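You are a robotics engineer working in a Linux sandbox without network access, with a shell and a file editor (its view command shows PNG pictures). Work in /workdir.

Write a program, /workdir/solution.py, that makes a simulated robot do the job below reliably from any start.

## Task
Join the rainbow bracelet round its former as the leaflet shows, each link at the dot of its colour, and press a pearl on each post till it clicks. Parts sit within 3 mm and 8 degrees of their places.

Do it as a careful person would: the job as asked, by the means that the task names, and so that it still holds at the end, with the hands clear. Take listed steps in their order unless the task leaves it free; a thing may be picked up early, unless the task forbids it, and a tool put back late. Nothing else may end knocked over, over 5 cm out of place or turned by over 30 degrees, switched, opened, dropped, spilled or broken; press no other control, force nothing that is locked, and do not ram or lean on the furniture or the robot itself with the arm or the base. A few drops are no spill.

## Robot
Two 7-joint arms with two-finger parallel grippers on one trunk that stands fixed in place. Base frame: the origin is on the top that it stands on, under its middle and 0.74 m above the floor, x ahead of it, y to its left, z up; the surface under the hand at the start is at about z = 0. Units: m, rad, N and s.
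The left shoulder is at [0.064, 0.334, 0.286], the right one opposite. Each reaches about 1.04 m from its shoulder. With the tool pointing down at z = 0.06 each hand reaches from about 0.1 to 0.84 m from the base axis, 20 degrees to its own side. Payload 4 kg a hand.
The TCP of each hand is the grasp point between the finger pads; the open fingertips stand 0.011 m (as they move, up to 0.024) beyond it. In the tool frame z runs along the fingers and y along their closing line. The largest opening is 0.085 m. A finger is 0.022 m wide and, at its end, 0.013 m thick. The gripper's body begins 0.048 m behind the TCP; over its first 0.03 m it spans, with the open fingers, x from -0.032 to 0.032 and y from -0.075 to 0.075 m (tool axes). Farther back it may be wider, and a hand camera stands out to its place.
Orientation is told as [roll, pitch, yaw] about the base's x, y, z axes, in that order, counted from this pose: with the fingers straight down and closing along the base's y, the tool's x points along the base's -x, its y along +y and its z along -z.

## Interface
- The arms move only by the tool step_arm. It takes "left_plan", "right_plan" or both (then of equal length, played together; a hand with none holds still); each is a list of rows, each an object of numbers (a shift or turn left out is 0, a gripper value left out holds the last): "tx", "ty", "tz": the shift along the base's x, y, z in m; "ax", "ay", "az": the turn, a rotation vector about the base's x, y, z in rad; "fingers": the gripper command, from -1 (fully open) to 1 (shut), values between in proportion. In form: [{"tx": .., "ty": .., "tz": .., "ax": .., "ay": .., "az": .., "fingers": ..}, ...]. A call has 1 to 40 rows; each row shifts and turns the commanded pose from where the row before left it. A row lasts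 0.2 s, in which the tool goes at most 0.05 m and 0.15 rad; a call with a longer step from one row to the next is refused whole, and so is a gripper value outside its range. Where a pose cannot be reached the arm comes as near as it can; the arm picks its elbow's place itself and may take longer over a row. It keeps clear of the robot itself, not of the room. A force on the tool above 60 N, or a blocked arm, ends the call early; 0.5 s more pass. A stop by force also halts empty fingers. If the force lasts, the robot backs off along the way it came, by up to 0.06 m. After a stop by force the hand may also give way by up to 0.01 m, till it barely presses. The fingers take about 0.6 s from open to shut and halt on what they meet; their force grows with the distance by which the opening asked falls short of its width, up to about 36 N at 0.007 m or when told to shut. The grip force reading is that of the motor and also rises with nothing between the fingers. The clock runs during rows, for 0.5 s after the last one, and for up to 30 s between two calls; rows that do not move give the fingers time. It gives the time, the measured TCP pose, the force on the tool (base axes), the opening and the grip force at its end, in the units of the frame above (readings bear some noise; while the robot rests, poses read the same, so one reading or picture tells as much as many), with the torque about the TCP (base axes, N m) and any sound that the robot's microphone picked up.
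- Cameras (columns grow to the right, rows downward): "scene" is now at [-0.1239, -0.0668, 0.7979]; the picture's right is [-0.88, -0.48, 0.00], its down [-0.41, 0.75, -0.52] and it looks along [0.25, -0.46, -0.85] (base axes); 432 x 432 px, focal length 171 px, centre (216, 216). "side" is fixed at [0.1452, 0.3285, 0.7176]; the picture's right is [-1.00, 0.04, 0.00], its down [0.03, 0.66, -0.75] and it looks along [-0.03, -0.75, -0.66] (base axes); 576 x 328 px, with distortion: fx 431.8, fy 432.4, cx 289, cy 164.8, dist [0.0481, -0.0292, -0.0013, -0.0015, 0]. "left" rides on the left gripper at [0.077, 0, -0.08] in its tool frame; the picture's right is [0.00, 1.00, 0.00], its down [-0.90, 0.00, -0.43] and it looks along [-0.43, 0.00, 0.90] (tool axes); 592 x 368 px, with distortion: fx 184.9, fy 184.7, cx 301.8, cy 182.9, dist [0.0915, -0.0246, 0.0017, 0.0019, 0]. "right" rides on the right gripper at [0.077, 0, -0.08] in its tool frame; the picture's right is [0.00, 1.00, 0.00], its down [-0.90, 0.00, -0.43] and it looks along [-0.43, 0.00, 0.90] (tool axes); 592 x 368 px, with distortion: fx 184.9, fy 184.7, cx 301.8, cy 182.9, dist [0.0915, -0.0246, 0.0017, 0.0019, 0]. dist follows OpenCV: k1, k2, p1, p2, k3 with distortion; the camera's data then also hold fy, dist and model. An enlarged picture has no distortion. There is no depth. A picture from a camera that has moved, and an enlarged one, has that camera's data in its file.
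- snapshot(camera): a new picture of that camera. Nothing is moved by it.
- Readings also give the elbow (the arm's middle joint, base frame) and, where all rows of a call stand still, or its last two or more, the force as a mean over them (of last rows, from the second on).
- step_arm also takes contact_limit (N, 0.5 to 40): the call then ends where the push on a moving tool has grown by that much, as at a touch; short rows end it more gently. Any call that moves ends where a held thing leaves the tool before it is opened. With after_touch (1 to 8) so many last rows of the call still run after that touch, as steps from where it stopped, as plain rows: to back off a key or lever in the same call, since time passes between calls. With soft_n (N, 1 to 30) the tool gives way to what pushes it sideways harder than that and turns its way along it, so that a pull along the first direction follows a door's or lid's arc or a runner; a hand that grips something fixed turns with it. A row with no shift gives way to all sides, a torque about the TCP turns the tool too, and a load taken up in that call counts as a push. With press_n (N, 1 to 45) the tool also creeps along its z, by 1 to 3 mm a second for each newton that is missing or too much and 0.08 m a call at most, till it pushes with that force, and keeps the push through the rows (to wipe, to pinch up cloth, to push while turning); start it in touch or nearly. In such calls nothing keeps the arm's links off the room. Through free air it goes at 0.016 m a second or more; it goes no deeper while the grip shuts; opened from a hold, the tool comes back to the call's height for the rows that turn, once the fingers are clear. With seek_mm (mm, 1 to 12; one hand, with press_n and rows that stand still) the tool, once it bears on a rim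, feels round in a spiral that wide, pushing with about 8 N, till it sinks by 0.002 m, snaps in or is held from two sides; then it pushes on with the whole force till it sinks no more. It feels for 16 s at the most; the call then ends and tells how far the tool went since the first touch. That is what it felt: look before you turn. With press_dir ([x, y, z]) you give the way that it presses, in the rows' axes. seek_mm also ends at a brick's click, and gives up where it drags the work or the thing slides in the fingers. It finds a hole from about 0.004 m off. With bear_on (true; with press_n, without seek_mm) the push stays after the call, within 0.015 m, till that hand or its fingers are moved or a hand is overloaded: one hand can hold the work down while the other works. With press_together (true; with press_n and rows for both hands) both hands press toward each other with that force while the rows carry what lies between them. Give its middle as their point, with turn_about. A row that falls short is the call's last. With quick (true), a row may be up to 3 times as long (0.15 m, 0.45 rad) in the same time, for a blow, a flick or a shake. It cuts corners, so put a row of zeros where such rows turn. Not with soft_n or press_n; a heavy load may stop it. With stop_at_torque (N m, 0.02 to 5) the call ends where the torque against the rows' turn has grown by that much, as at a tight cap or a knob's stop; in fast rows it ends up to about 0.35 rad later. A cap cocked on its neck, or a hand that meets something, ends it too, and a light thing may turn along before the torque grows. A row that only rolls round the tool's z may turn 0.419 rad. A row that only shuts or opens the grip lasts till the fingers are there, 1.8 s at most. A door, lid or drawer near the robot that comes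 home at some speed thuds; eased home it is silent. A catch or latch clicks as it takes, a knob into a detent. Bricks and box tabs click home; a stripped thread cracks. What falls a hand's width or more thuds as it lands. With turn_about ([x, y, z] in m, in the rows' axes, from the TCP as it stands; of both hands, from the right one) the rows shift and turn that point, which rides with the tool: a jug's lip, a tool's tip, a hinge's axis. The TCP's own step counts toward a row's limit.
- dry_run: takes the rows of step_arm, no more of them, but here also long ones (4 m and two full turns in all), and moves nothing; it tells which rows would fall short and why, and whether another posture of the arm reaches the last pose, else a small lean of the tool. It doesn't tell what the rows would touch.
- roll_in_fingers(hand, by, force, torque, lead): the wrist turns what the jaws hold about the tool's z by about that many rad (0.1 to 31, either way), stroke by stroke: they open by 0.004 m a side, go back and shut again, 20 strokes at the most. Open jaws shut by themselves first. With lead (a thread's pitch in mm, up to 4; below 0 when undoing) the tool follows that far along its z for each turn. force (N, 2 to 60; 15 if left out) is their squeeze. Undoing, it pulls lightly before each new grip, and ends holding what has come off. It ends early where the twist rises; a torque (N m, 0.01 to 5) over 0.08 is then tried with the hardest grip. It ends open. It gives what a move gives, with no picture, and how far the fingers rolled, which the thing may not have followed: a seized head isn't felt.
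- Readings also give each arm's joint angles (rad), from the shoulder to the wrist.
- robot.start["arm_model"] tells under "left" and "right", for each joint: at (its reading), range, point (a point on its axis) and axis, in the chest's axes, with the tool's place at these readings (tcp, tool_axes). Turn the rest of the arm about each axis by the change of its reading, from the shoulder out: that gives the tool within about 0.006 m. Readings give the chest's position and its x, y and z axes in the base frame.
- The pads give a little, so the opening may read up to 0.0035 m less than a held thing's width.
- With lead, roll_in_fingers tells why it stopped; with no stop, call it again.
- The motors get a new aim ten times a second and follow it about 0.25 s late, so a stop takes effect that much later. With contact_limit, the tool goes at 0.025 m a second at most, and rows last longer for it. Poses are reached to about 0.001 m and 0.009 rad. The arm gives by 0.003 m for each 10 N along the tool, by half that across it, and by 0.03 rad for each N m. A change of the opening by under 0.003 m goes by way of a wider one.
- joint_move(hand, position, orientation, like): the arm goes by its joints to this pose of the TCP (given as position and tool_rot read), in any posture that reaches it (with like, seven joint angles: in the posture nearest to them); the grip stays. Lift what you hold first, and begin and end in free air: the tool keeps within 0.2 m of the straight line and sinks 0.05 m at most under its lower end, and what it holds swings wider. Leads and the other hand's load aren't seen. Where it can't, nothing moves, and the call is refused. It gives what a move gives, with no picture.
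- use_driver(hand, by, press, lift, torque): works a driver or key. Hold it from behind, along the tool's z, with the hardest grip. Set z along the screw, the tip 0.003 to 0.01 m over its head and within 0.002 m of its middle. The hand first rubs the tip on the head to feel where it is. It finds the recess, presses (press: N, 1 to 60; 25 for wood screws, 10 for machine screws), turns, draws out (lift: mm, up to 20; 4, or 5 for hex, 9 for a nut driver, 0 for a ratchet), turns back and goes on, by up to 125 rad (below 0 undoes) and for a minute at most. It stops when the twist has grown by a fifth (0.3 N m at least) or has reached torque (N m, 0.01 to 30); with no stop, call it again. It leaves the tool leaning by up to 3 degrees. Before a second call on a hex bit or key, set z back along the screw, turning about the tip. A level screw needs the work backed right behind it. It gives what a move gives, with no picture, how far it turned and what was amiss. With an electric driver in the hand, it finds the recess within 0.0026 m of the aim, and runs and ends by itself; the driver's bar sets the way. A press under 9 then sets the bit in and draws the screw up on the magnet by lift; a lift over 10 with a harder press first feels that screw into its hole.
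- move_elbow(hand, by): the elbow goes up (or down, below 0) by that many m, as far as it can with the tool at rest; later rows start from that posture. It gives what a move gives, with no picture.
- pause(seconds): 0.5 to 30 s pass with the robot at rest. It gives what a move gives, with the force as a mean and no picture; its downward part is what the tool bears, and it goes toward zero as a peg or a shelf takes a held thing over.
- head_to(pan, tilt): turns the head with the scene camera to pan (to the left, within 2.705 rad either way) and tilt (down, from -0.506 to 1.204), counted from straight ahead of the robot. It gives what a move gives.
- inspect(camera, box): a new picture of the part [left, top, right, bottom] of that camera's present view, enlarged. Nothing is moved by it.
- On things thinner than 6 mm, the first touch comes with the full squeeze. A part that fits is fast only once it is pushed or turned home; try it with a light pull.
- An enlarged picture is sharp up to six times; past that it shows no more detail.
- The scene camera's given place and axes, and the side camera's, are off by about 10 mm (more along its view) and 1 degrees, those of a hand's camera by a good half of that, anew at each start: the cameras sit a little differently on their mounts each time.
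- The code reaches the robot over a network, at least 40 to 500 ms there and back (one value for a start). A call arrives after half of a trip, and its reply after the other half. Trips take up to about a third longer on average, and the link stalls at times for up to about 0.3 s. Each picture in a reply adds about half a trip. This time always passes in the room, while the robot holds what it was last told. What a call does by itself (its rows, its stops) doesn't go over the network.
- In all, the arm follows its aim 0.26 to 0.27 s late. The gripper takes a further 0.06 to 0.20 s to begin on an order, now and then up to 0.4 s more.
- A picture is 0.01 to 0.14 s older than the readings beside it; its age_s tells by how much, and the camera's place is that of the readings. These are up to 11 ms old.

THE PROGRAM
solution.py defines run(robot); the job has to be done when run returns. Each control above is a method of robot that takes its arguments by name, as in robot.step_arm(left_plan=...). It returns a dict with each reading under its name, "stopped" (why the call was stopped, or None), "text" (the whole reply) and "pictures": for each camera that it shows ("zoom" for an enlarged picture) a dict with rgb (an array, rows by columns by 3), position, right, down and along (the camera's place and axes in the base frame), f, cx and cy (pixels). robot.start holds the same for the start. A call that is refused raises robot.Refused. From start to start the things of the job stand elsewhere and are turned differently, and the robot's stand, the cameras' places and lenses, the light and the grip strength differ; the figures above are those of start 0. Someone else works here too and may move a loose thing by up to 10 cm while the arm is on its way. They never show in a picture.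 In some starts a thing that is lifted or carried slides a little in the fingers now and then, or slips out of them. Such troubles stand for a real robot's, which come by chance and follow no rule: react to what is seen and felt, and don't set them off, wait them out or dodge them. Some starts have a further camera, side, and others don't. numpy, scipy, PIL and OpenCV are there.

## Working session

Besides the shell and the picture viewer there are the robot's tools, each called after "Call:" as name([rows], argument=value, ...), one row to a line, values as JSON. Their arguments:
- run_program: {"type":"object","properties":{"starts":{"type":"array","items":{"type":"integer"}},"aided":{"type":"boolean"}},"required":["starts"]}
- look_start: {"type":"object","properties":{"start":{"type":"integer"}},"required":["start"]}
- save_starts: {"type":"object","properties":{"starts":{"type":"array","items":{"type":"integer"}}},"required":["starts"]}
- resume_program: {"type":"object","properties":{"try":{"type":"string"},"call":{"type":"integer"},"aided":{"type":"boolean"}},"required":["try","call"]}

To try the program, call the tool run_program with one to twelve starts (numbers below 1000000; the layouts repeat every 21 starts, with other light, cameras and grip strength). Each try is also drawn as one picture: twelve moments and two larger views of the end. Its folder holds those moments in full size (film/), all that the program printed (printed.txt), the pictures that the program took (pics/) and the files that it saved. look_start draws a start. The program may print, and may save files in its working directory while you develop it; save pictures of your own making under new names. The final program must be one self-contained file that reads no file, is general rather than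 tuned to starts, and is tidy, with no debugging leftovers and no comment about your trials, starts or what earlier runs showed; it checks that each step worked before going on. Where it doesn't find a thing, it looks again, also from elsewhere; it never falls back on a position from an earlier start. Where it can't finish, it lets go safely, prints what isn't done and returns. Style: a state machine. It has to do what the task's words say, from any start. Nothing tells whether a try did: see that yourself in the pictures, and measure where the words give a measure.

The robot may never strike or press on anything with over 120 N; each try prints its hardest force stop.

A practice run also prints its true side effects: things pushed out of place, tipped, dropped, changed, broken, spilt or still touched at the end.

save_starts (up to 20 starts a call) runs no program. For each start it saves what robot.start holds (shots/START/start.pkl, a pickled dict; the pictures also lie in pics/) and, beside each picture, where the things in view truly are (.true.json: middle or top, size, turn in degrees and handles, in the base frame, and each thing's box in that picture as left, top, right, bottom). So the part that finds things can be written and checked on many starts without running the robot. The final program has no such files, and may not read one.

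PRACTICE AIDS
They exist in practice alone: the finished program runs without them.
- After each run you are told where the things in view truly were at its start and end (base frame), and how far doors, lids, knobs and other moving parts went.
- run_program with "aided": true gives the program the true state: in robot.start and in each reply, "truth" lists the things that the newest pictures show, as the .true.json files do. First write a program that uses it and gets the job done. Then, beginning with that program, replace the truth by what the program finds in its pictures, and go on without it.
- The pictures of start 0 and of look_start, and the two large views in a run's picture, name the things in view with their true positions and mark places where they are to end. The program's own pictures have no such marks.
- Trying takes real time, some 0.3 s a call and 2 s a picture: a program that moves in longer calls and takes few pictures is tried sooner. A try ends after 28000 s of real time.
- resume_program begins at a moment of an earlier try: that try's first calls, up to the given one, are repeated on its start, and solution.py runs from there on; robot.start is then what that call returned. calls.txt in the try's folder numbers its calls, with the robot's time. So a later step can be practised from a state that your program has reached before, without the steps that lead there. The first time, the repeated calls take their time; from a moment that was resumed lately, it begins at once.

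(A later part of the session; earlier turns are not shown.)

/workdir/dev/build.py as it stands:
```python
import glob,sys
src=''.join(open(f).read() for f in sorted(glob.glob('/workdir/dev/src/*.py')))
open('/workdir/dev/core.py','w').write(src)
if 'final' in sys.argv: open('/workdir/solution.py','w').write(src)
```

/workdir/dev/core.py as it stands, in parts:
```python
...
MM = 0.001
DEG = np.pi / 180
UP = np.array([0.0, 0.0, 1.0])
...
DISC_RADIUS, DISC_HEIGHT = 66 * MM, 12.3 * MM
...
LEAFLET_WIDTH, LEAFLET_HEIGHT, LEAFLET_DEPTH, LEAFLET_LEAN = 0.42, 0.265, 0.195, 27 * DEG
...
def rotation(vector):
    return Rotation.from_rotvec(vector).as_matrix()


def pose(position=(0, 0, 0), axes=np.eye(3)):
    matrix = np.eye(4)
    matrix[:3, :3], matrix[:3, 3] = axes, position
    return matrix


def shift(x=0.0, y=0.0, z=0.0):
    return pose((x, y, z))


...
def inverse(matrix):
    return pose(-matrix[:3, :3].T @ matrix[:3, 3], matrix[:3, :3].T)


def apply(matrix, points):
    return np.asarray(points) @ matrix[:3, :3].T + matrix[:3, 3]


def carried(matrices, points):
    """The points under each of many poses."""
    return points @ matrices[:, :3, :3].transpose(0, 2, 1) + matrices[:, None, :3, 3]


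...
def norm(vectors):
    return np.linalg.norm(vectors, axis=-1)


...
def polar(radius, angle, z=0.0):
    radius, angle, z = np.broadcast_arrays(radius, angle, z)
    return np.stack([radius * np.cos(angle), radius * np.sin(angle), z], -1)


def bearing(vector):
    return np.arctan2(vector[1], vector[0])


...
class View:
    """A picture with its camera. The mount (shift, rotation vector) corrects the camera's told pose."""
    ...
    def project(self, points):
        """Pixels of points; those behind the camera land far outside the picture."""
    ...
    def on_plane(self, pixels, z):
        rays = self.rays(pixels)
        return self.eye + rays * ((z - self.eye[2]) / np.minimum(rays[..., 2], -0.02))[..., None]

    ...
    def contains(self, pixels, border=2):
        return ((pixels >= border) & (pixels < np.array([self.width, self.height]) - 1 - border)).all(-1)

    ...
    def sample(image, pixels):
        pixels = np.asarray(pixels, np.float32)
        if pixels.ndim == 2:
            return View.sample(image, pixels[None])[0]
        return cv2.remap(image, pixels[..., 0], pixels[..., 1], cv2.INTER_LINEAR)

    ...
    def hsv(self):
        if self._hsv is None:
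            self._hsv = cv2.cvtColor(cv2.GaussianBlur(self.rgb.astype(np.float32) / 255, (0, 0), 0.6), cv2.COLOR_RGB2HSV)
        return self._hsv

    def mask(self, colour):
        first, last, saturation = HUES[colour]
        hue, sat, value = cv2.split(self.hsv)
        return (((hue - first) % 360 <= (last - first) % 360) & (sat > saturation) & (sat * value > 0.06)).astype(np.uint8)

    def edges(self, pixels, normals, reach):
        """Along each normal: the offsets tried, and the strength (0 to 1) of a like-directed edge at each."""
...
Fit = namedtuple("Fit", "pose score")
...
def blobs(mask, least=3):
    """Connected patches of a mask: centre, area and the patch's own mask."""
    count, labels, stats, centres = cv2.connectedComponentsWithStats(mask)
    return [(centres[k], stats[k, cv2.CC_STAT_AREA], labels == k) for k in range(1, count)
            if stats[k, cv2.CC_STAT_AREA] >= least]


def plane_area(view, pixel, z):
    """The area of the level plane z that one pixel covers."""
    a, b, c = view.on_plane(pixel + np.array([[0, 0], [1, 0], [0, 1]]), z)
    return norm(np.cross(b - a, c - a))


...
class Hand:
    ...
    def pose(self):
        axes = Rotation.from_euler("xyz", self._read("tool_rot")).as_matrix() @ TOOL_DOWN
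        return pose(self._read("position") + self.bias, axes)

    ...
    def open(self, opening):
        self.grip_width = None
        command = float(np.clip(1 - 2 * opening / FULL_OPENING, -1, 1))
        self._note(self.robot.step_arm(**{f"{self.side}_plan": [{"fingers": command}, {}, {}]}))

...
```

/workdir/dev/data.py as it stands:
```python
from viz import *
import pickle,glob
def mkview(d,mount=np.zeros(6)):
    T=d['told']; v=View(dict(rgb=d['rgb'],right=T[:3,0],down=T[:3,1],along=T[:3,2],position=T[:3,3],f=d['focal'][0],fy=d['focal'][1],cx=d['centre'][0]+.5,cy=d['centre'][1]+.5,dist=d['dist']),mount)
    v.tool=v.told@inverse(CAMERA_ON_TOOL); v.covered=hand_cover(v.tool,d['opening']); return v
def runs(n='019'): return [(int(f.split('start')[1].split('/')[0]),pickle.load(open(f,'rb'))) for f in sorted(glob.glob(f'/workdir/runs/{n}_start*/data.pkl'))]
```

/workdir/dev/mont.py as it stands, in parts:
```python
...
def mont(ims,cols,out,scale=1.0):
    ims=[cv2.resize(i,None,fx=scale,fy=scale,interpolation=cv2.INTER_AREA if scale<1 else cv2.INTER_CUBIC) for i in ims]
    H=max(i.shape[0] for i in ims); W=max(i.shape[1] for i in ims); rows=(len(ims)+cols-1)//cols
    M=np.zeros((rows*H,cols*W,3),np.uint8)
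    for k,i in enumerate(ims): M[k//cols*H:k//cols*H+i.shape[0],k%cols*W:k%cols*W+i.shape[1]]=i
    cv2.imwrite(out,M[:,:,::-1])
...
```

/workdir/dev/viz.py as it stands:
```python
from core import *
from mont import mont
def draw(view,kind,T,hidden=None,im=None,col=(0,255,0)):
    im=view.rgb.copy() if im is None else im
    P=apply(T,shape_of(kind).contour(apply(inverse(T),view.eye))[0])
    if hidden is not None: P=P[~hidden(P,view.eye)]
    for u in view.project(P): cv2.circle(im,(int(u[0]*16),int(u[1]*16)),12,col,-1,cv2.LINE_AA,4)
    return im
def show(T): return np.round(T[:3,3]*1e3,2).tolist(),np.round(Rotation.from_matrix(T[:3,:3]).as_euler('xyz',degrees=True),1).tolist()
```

View /workdir/my/a.png

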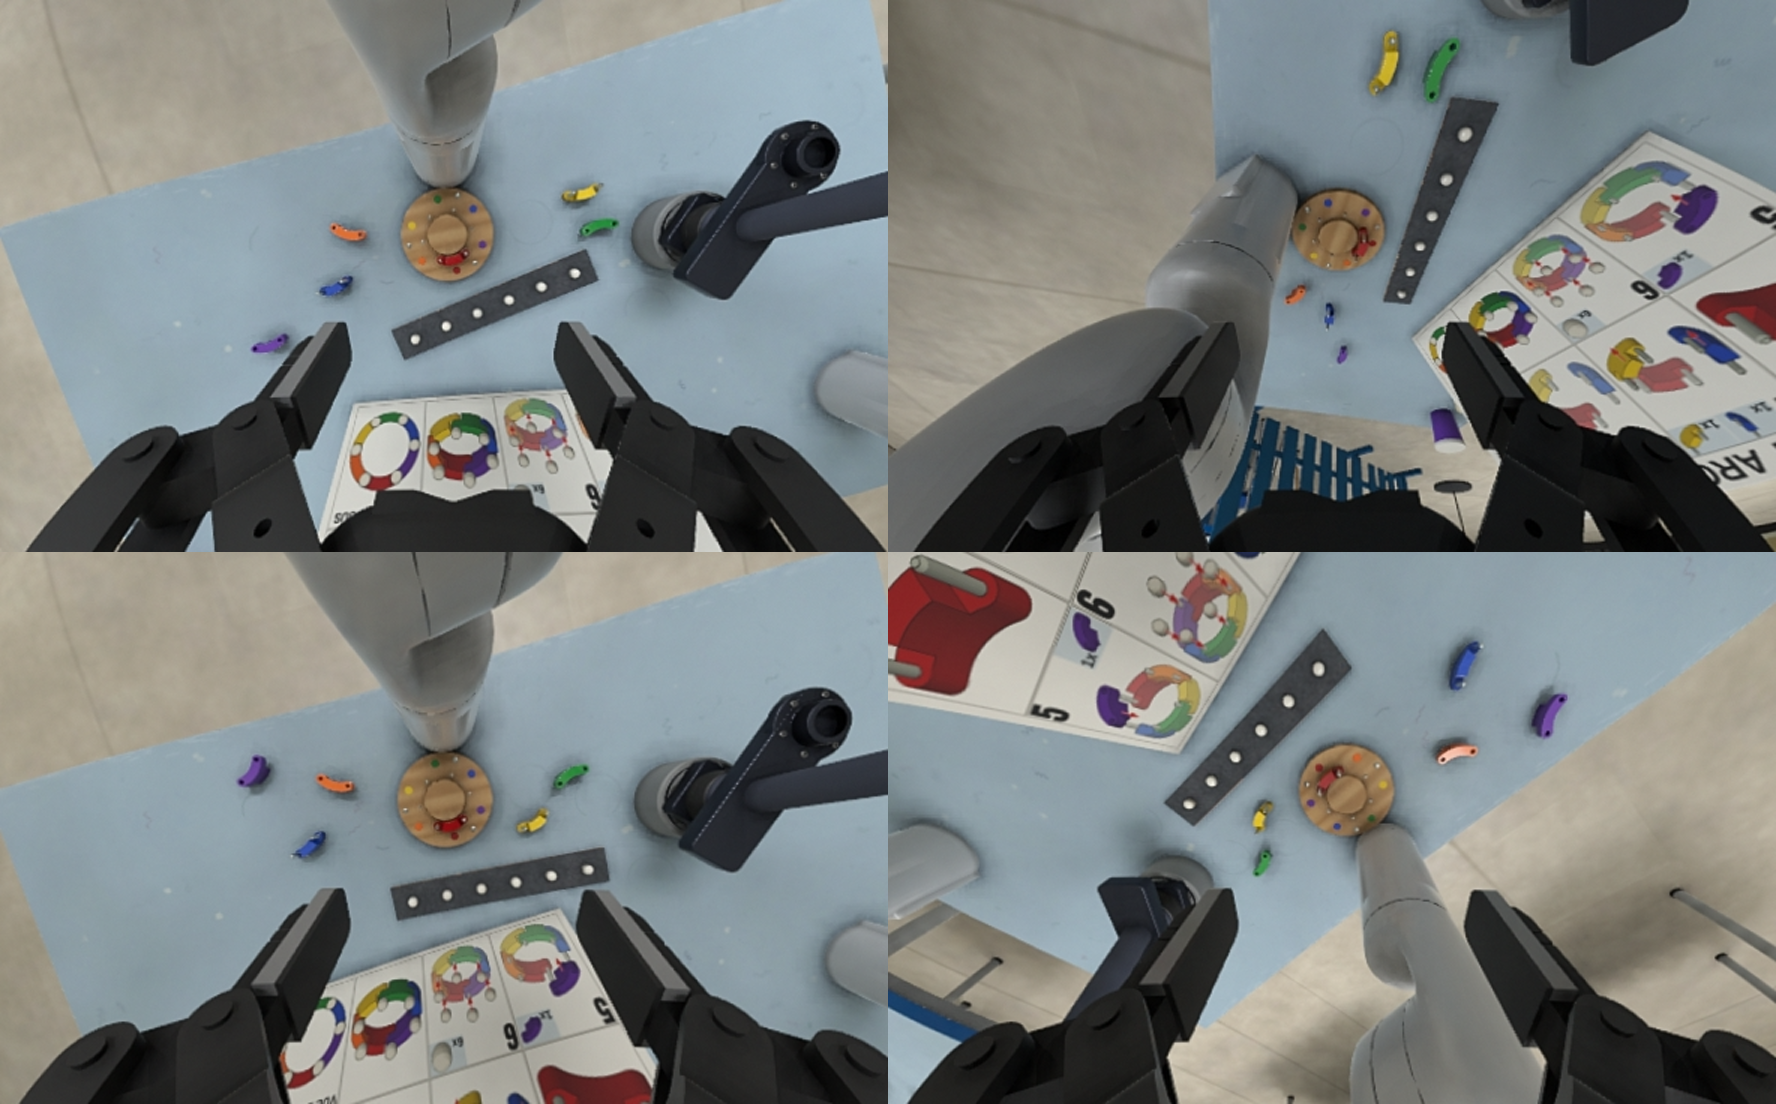

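```bash
cd /workdir/dev && cat > t6.py <<'E'
from data import *
R=runs()
ims=[]
for s,D in R:
    v=View(D['head2']); im=v.rgb.copy()
    lf=[x for x in D['truth'] if 'leaflet' in x['name']][0]; L=pose([*lf['centre'][:2],0],rotation([0,0,(lf['yaw']+90)*DEG]))@shift(x=-0.0965)
    P=apply(L,[[0,-.21,0],[0,.21,0],[.265*np.tan(LEAFLET_LEAN),.21,.265],[.265*np.tan(LEAFLET_LEAN),-.21,.265]])
    cv2.polylines(im,[v.project(P).round().astype(np.int32)],True,(255,0,0),1); ims.append(im)
import pickle
for i in (8,12):
    ims.append(pickle.load(open(f'/workdir/shots/{i}/start.pkl','rb'))['pictures']['scene']['rgb'])
mont(ims,4,'/workdir/my/a.png',1.0)
E
python3 t6.py
```

```text
(no output)
```

View /workdir/my/a.png

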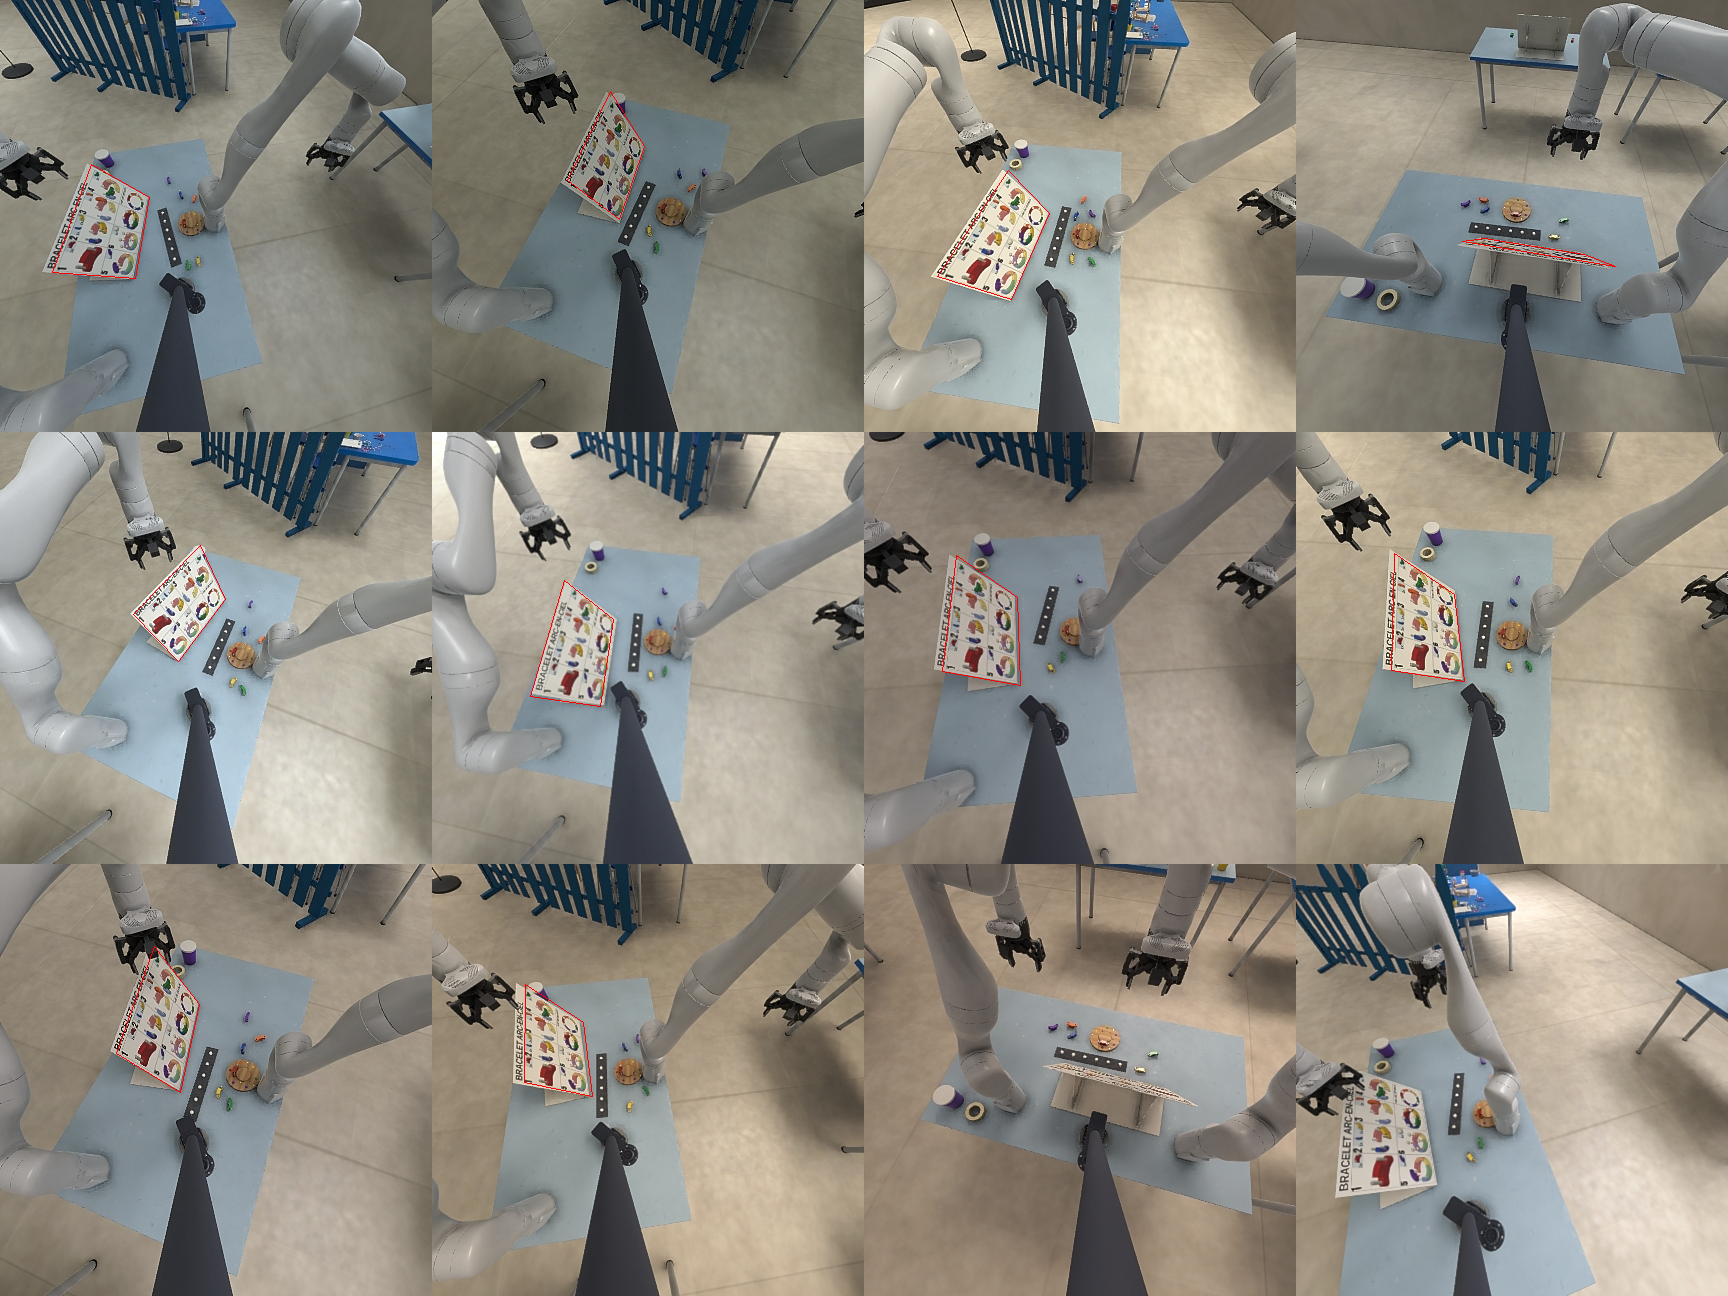

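```bash
cd /workdir/dev && cat > src/22_finding.py <<'E'


# ---------------------------------------------------------------- finding things on the table

def spot_former(view):
    """Where a round patch of wood as large as the former lies, as seen from afar; None if there is none."""
    wood = cv2.morphologyEx(view.mask("wood"), cv2.MORPH_OPEN, np.ones((3, 3), np.uint8))
    patches = [(area * plane_area(view, centre, DISC_HEIGHT) / (np.pi * DISC_RADIUS ** 2), view.on_plane(centre, DISC_HEIGHT))
               for centre, area, _ in blobs(wood, 20)]
    patches = [(abs(share - 0.8), place) for share, place in patches if 0.2 < share < 1.5 and norm(place) < 1.0]
    return min(patches, key=lambda patch: patch[0])[1] if patches else None


def table_mask(view, centre):
    """The pixels that have the tint of the table round the former's centre."""
    logs = np.log(cv2.GaussianBlur(view.rgb.astype(np.float32), (0, 0), 0.8) + 8)
    tint = logs[..., [0, 2]] - logs[..., [1]]
    pixels = view.project(centre * [1, 1, 0] + polar(np.linspace(0.08, 0.2, 6)[:, None], np.arange(60) * 6 * DEG)).reshape(-1, 2)
    samples = View.sample(np.dstack([tint, logs[..., 1]]), pixels[view.contains(pixels)] if view.contains(pixels).any() else pixels)
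    usual = samples[(norm(samples[:, None] - samples) < 0.08).sum(1).argmax()]
    return ((norm(tint - usual[:2]) < 0.09) & (logs[..., 1] > usual[2] - 0.6)).astype(np.float32)


def find_leaflet(views, centre):
    """The leaflet's pose: its sheet covers print and no table, and the table shows along its edges."""
    def on_sheet(across, up):
        across, up = np.broadcast_arrays(across, up)
        return np.stack([np.maximum(up, 0) * np.tan(LEAFLET_LEAN) + np.minimum(up, 0), across, np.maximum(up, 0)], -1).reshape(-1, 3)

    def outline(inset):
        half, steps = LEAFLET_WIDTH / 2 - inset, np.linspace(0.03, 0.97, 12)
        return np.vstack([on_sheet((2 * steps - 1) * half, up) for up in (inset, LEAFLET_HEIGHT - inset)]
                         + [on_sheet(across, steps * LEAFLET_HEIGHT) for across in (-half, half)])

    def score(guesses, blur):
        places = np.tile(np.eye(4), (len(guesses), 1, 1))
        places[:, :3, :3], places[:, :2, 3] = rotation(np.outer(guesses[:, 2], UP)), guesses[:, :2]
        inner, outer, total = carried(places, np.vstack([sheet, outline(blur)])), carried(places, outline(-blur)), 0
        for view, (within, beside) in zip(views, evidence):
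            facing = ((view.eye - places[:, :3, 3]) * (places[:, :3, :3] @ normal)).sum(1) > 0.05
            total += facing * (View.sample(within, view.project(inner)).sum(1) + View.sample(beside, view.project(outer)).sum(1))
        return total

    sheet = on_sheet(np.linspace(-0.42, 0.42, 8)[:, None] * LEAFLET_WIDTH, np.linspace(0.12, 0.8, 5) * LEAFLET_HEIGHT)
    normal, evidence = np.array([-np.cos(LEAFLET_LEAN), 0, np.sin(LEAFLET_LEAN)]), []
    for view in views:
        table, bright = table_mask(view, centre), view.hsv[..., 2] > 0.3
        ink = cv2.blur(np.max([view.mask(colour) for colour in ("red", "green", "yellow", "purple")], 0).astype(np.float32), (15, 15))
        evidence.append(((0.15 * bright + 4 * np.minimum(ink, 0.3)) * (1 - table) - table).astype(np.float32))
        evidence[-1] = (evidence[-1], table)
    steps, chance = np.arange(-0.5, 0.51, 0.035), np.random.default_rng(0)
    guesses = np.array(list(itertools.product(centre[0] + steps, centre[1] + steps, np.arange(30) * 12 * DEG)))
    for blur in np.geomspace(25, 5, 7) * MM:
        best = guesses[np.argsort(-score(guesses, blur))[:40]]
        guesses = np.vstack([best, np.repeat(best, 40, 0) + chance.normal(size=(1600, 3)) * [0.6, 0.6, 3] * blur])
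    return Fit(pose((*best[0, :2], 0), rotation(best[0, 2] * UP)), score(best[:1], 5 * MM)[0] / len(outline(0)))
E
python3 build.py && cat > t6.py <<'E'
from data import *
import time
R=runs()
ims=[]
for s,D in R:
    lf=[x for x in D['truth'] if 'leaflet' in x['name']][0]; L=pose([*lf['centre'][:2],0],rotation([0,0,(lf['yaw']+90)*DEG]))@shift(x=-0.0965)
    h=View(D['head2']); pl=[v for v in D['views'] if v['tag']=='plain']; side=pl[0]['side']; c=D['former_'+side][:3,3]
    out=[]
    for name,vs in (('head',[h]),('h+1',[h,mkview(pl[0])]),('1',[mkview(pl[0])]),('cal12',[mkview(p,D['mount_'+side]) for p in pl[:2]]),('all',[h]+[mkview(p,D['mount_'+side]) for p in pl[:2]])):
        t=time.time(); f=find_leaflet(vs,c); E=inverse(L)@f.pose
        out.append(f'{name} {E[0,3]*1e3:.0f},{E[1,3]*1e3:.0f},{bearing(E[:3,0])/DEG:.0f}° s{f.score:.2f}')
    print(s,' | '.join(out),f'{time.time()-t:.1f}s',norm(spot_former(View(D['head']))-c).round(3))
    for v in (h,mkview(pl[0])): ims.append(cv2.resize((v.rgb*(1-0.7*table_mask(v,c)[...,None]*[1,0,1])).astype(np.uint8),None,fx=368/v.height,fy=368/v.height))
mont(ims[:12],4,'/workdir/my/a.png',0.8)
E
python3 t6.py
```

```text
23 head 8,6,-1° s1.10 | h+1 5,5,-1° s1.53 | 1 -3,2,2° s0.64 | cal12 6,-1,-1° s1.58 | all 7,-1,-1° s2.48 3.8s 0.009
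24 head 185,-22,-176° s1.40 | h+1 12,-10,1° s1.55 | 1 11,93,-0° s0.79 | cal12 1,-1,1° s1.27 | all 2,-2,1° s2.19 3.4s 0.022
27 head 4,3,1° s1.40 | h+1 5,3,0° s2.02 | 1 4,-4,-0° s0.87 | cal12 2,0,-0° s1.69 | all 6,2,0° s2.95 3.2s 0.002
29 head 0,-16,-0° s0.51 | h+1 1,-8,0° s1.41 | 1 127,69,143° s1.17 | cal12 1,-3,1° s1.88 | all 0,5,-0° s2.24 3.8s 0.027
30 head 7,4,0° s1.00 | h+1 6,3,0° s1.35 | 1 0,-10,0° s0.57 | cal12 2,-9,1° s1.46 | all 7,3,-0° s2.23 4.1s 0.008
32 head -15,-2,0° s1.08 | h+1 0,-5,-0° s1.67 | 1 142,247,-63° s0.94 | cal12 -1,-1,-0° s1.86 | all -1,-2,-0° s2.57 3.6s 0.017
33 head 189,-34,-174° s1.38 | h+1 11,-3,0° s1.90 | 1 8,-5,2° s0.86 | cal12 7,1,0° s1.74 | all 8,1,0° s2.63 3.5s 0.026
36 head 182,-4,-180° s1.43 | h+1 6,3,-3° s1.67 | 1 8,2,-0° s0.88 | cal12 4,3,-0° s1.71 | all 3,3,-1° s2.60 3.6s 0.008
38 head 166,-21,179° s1.33 | h+1 5,-6,-0° s1.63 | 1 3,45,-2° s0.67 | cal12 3,-1,0° s1.37 | all 7,-1,-1° s2.37 3.9s 0.003
40 head 194,-57,-175° s1.42 | h+1 15,-7,1° s1.50 | 1 185,95,111° s0.78 | cal12 1,-4,1° s1.27 | all 5,-5,2° s2.02 3.7s 0.008
```

View /workdir/my/a.png

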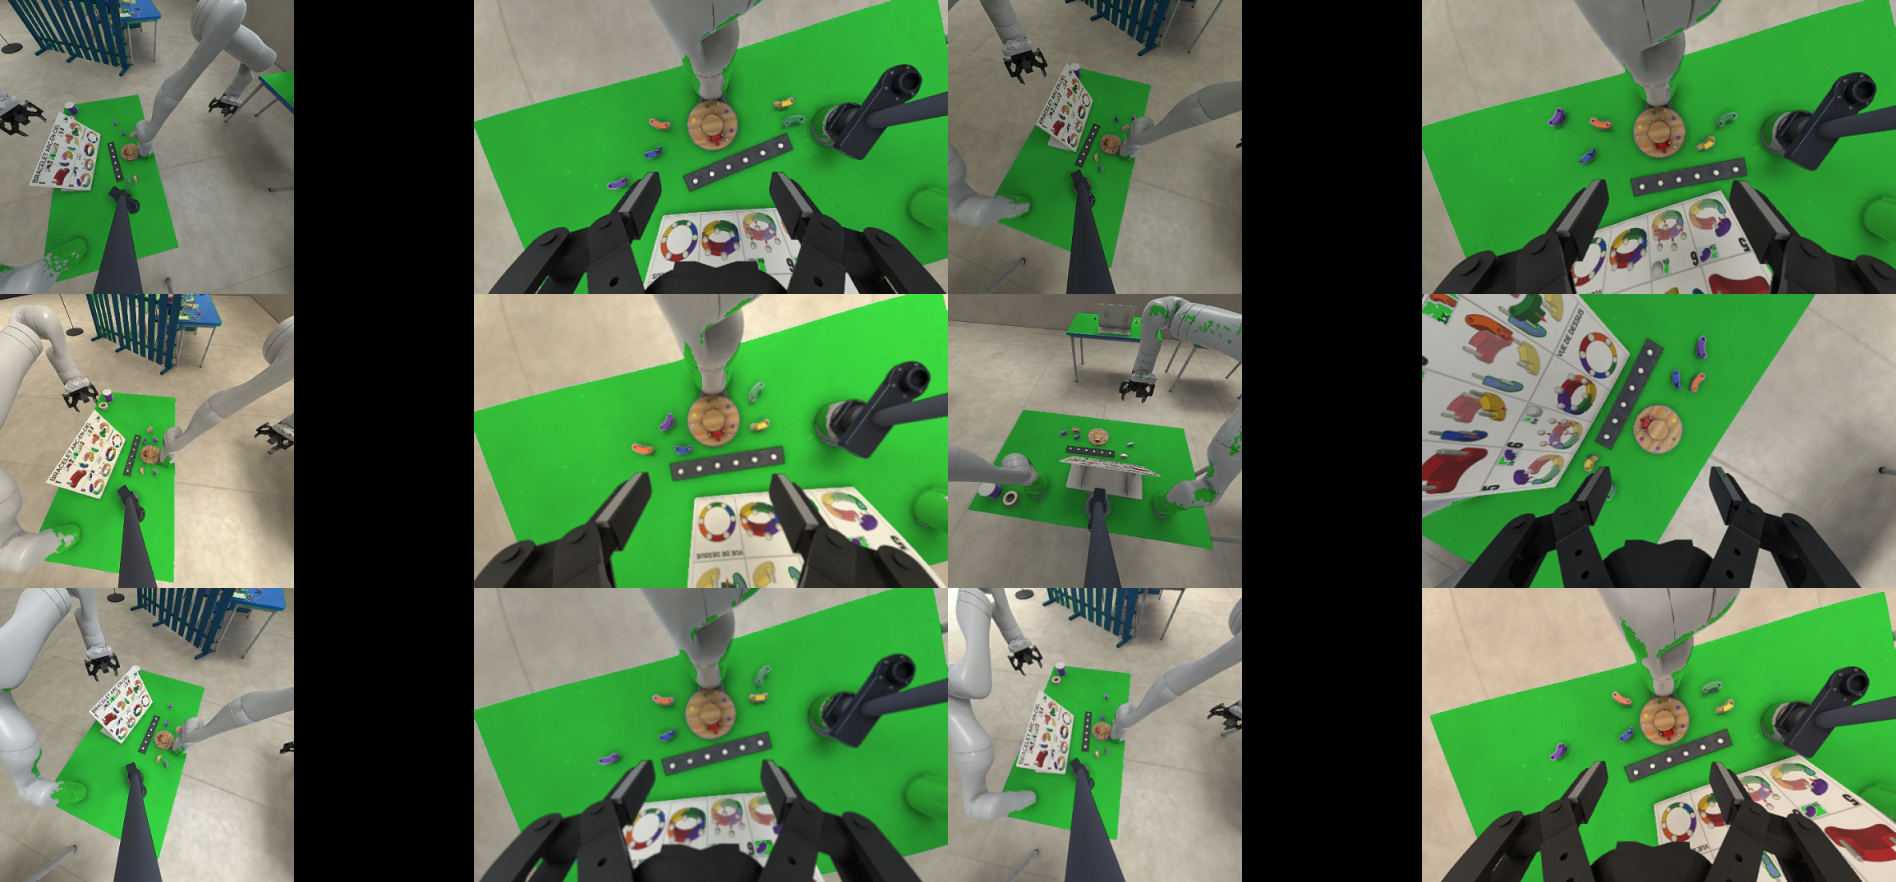

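```bash
cd /workdir/dev && df -h /workdir | tail -1 && cat > t7.py <<'E'
from data import *
for s,D in runs():
    for side in ('left','right'):
        V=[v for v in D['views'] if v['side']==side and v['tag']=='former']
        if not V: continue
        A=[];b=[]
        for v in V:
            T=v['told']@inverse(CAMERA_ON_TOOL); raw=T[:3,3]-v['bias']
            A.append(np.hstack([T[:3,:3],np.eye(3)])); b.append(v['told'][:3,3]-raw)
        A=np.vstack(A+[np.c_[np.zeros((3,3)),0.3*np.eye(3)]]); b=np.r_[np.concatenate(b),0,0,0]
        x=np.linalg.lstsq(A,b,rcond=None)[0]; print(s,side,np.round(x*1e3,2),'res',np.round(np.abs(A@x-b)[:-3].max()*1e3,2))
for s,D in runs():
    pl=[v for v in D['views'] if v['tag']=='plain']; side=pl[0]['side']
    T=[x for x in D['truth2'] if x['name']=='bracelet link']
    for p in pl[:2]:
        v=mkview(p,D['mount_'+side]); o=[]
        for col,x in zip(('orange','yellow','green','blue','purple'),T):
            B=[(a*plane_area(v,c,0.012)*1e6,norm((v.on_plane(c,0.012)-x['centre'])[:2])*1e3) for c,a,m in blobs(v.mask(col))]
            o.append(col[:2]+' '+' '.join(f'{a:.0f}@{d:.0f}' for a,d in B if d<30))
        print(s,' | '.join(o))
E
python3 t7.py
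```

```text
/dev/vda        252G  1.9G   80G   3% /
23 left [ 7.704e+01  1.000e-02 -8.032e+01  1.500e-01  2.600e-01 -1.000e-02] res 0.25
23 right [ 7.675e+01  6.000e-02 -7.982e+01 -4.700e-01  4.200e-01  4.300e-01] res 0.28
24 left [ 77.03  -0.09 -80.19  -0.14   0.41   0.19] res 0.3
27 left [ 7.691e+01 -6.000e-02 -7.997e+01 -3.800e-01 -9.000e-02  3.200e-01] res 0.27
27 right [ 8.056e+01  5.000e-02 -7.851e+01  1.100e-01 -6.900e-01  6.000e-02] res 0.13
29 left [ 7.696e+01  4.000e-02 -8.021e+01 -3.000e-01  3.000e-02 -3.000e-02] res 0.36
29 right [ 7.474e+01  1.400e-01 -7.544e+01 -1.300e-01 -5.500e-01  2.000e-02] res 0.43
30 left [ 77.02   0.09 -80.14   0.3   -0.39   0.11] res 0.35
30 right [ 7.698e+01  4.000e-02 -7.985e+01  4.000e-01  2.300e-01  1.400e-01] res 0.17
32 left [ 77.    -0.14 -80.1   -0.52  -0.1    0.26] res 0.35
32 right [ 7.695e+01 -4.000e-02 -8.020e+01 -4.200e-01 -5.400e-01  4.000e-02] res 0.25
33 left [ 7.695e+01 -1.300e-01 -7.980e+01 -3.400e-01 -5.000e-02  4.100e-01] res 0.27
36 left [ 76.9   -0.08 -79.57  -0.1    0.61   0.68] res 0.36
38 left [ 7.700e+01 -7.000e-02 -8.002e+01  3.800e-01  2.700e-01  3.200e-01] res 0.3
38 right [ 77.02   0.11 -79.83  -0.13   0.75   0.35] res 0.5
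40 left [ 77.02   0.11 -79.61   0.28   0.1    0.65] res 0.22
40 right [ 7.700e+01 -2.000e-02 -7.996e+01 -2.000e-02  5.100e-01  1.700e-01] res 0.2
23 or 398@3 | ye 523@3 | gr 837@3 | bl 639@0 | pu 680@4
23 or 576@3 | ye 554@3 | gr 826@3 | bl 784@5 | pu 720@7
24 or 477@4 | ye 578@1 | gr 819@4 | bl 697@4 | pu 933@3
24 or 21@13 14@21 | ye 543@2 | gr 822@4 | bl 753@3 | pu 961@3
27 or 526@3 | ye 598@2 | gr 630@1 | bl 579@1 | pu 624@1
27 or 672@3 | ye 646@1 | gr 712@1 | bl 674@1 | pu 845@2
29 or 406@4 | ye 614@1 | gr 705@5 | bl 717@2 | pu 700@2
29 or 456@1 | ye 535@4 | gr 693@2 | bl 1036@5 | pu 898@3
30 or 322@3 | ye 502@2 | gr 739@0 | bl 660@2 | pu 622@6
30 or 119@1 | ye 493@2 | gr 393@8 | bl 483@5 | pu 584@8
32 or 331@2 | ye 588@0 | gr 644@3 | bl 544@2 | pu 839@1
32 or  | ye 601@3 | gr 692@4 | bl 381@4 26@17 | pu 879@2
33 or 511@1 | ye 614@2 | gr 680@3 | bl 92@8 | pu 721@1
33 or 427@1 | ye 597@2 | gr 668@2 | bl 485@2 | pu 711@2
36 or 472@3 | ye 567@2 | gr 627@2 | bl 660@3 | pu 653@4
36 or 75@15 | ye 523@2 | gr 597@3 | bl 623@3 | pu 706@2
38 or 389@3 | ye 465@5 36@20 | gr 777@4 | bl 635@3 | pu 692@5
38 or 653@3 | ye 614@1 | gr 759@2 | bl 617@2 | pu 737@9
40 or 341@4 | ye 594@2 | gr 655@1 | bl 618@2 | pu 680@3
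40 or 37@9 | ye 664@3 | gr 75@17 338@13 | bl 543@3 | pu 559@5 15@17
```

```bash
cd /workdir/dev && cat > t7.py <<'E'
from data import *
ims=[]
for s,D in runs():
    for d in D['views']:
        if d['tag'] in('bracelet link','pearl cap'):
            v=mkview(d,D['mount_'+d['side']]); u=v.project(np.array(d['true']['centre'])).round().astype(int)
            ims.append(cv2.getRectSubPix(v.rgb,(230,230),(float(u[0]),float(u[1]))))
mont(ims,14,'/workdir/my/a.png',0.6)
E
python3 t7.py
```

```text
(no output)
```

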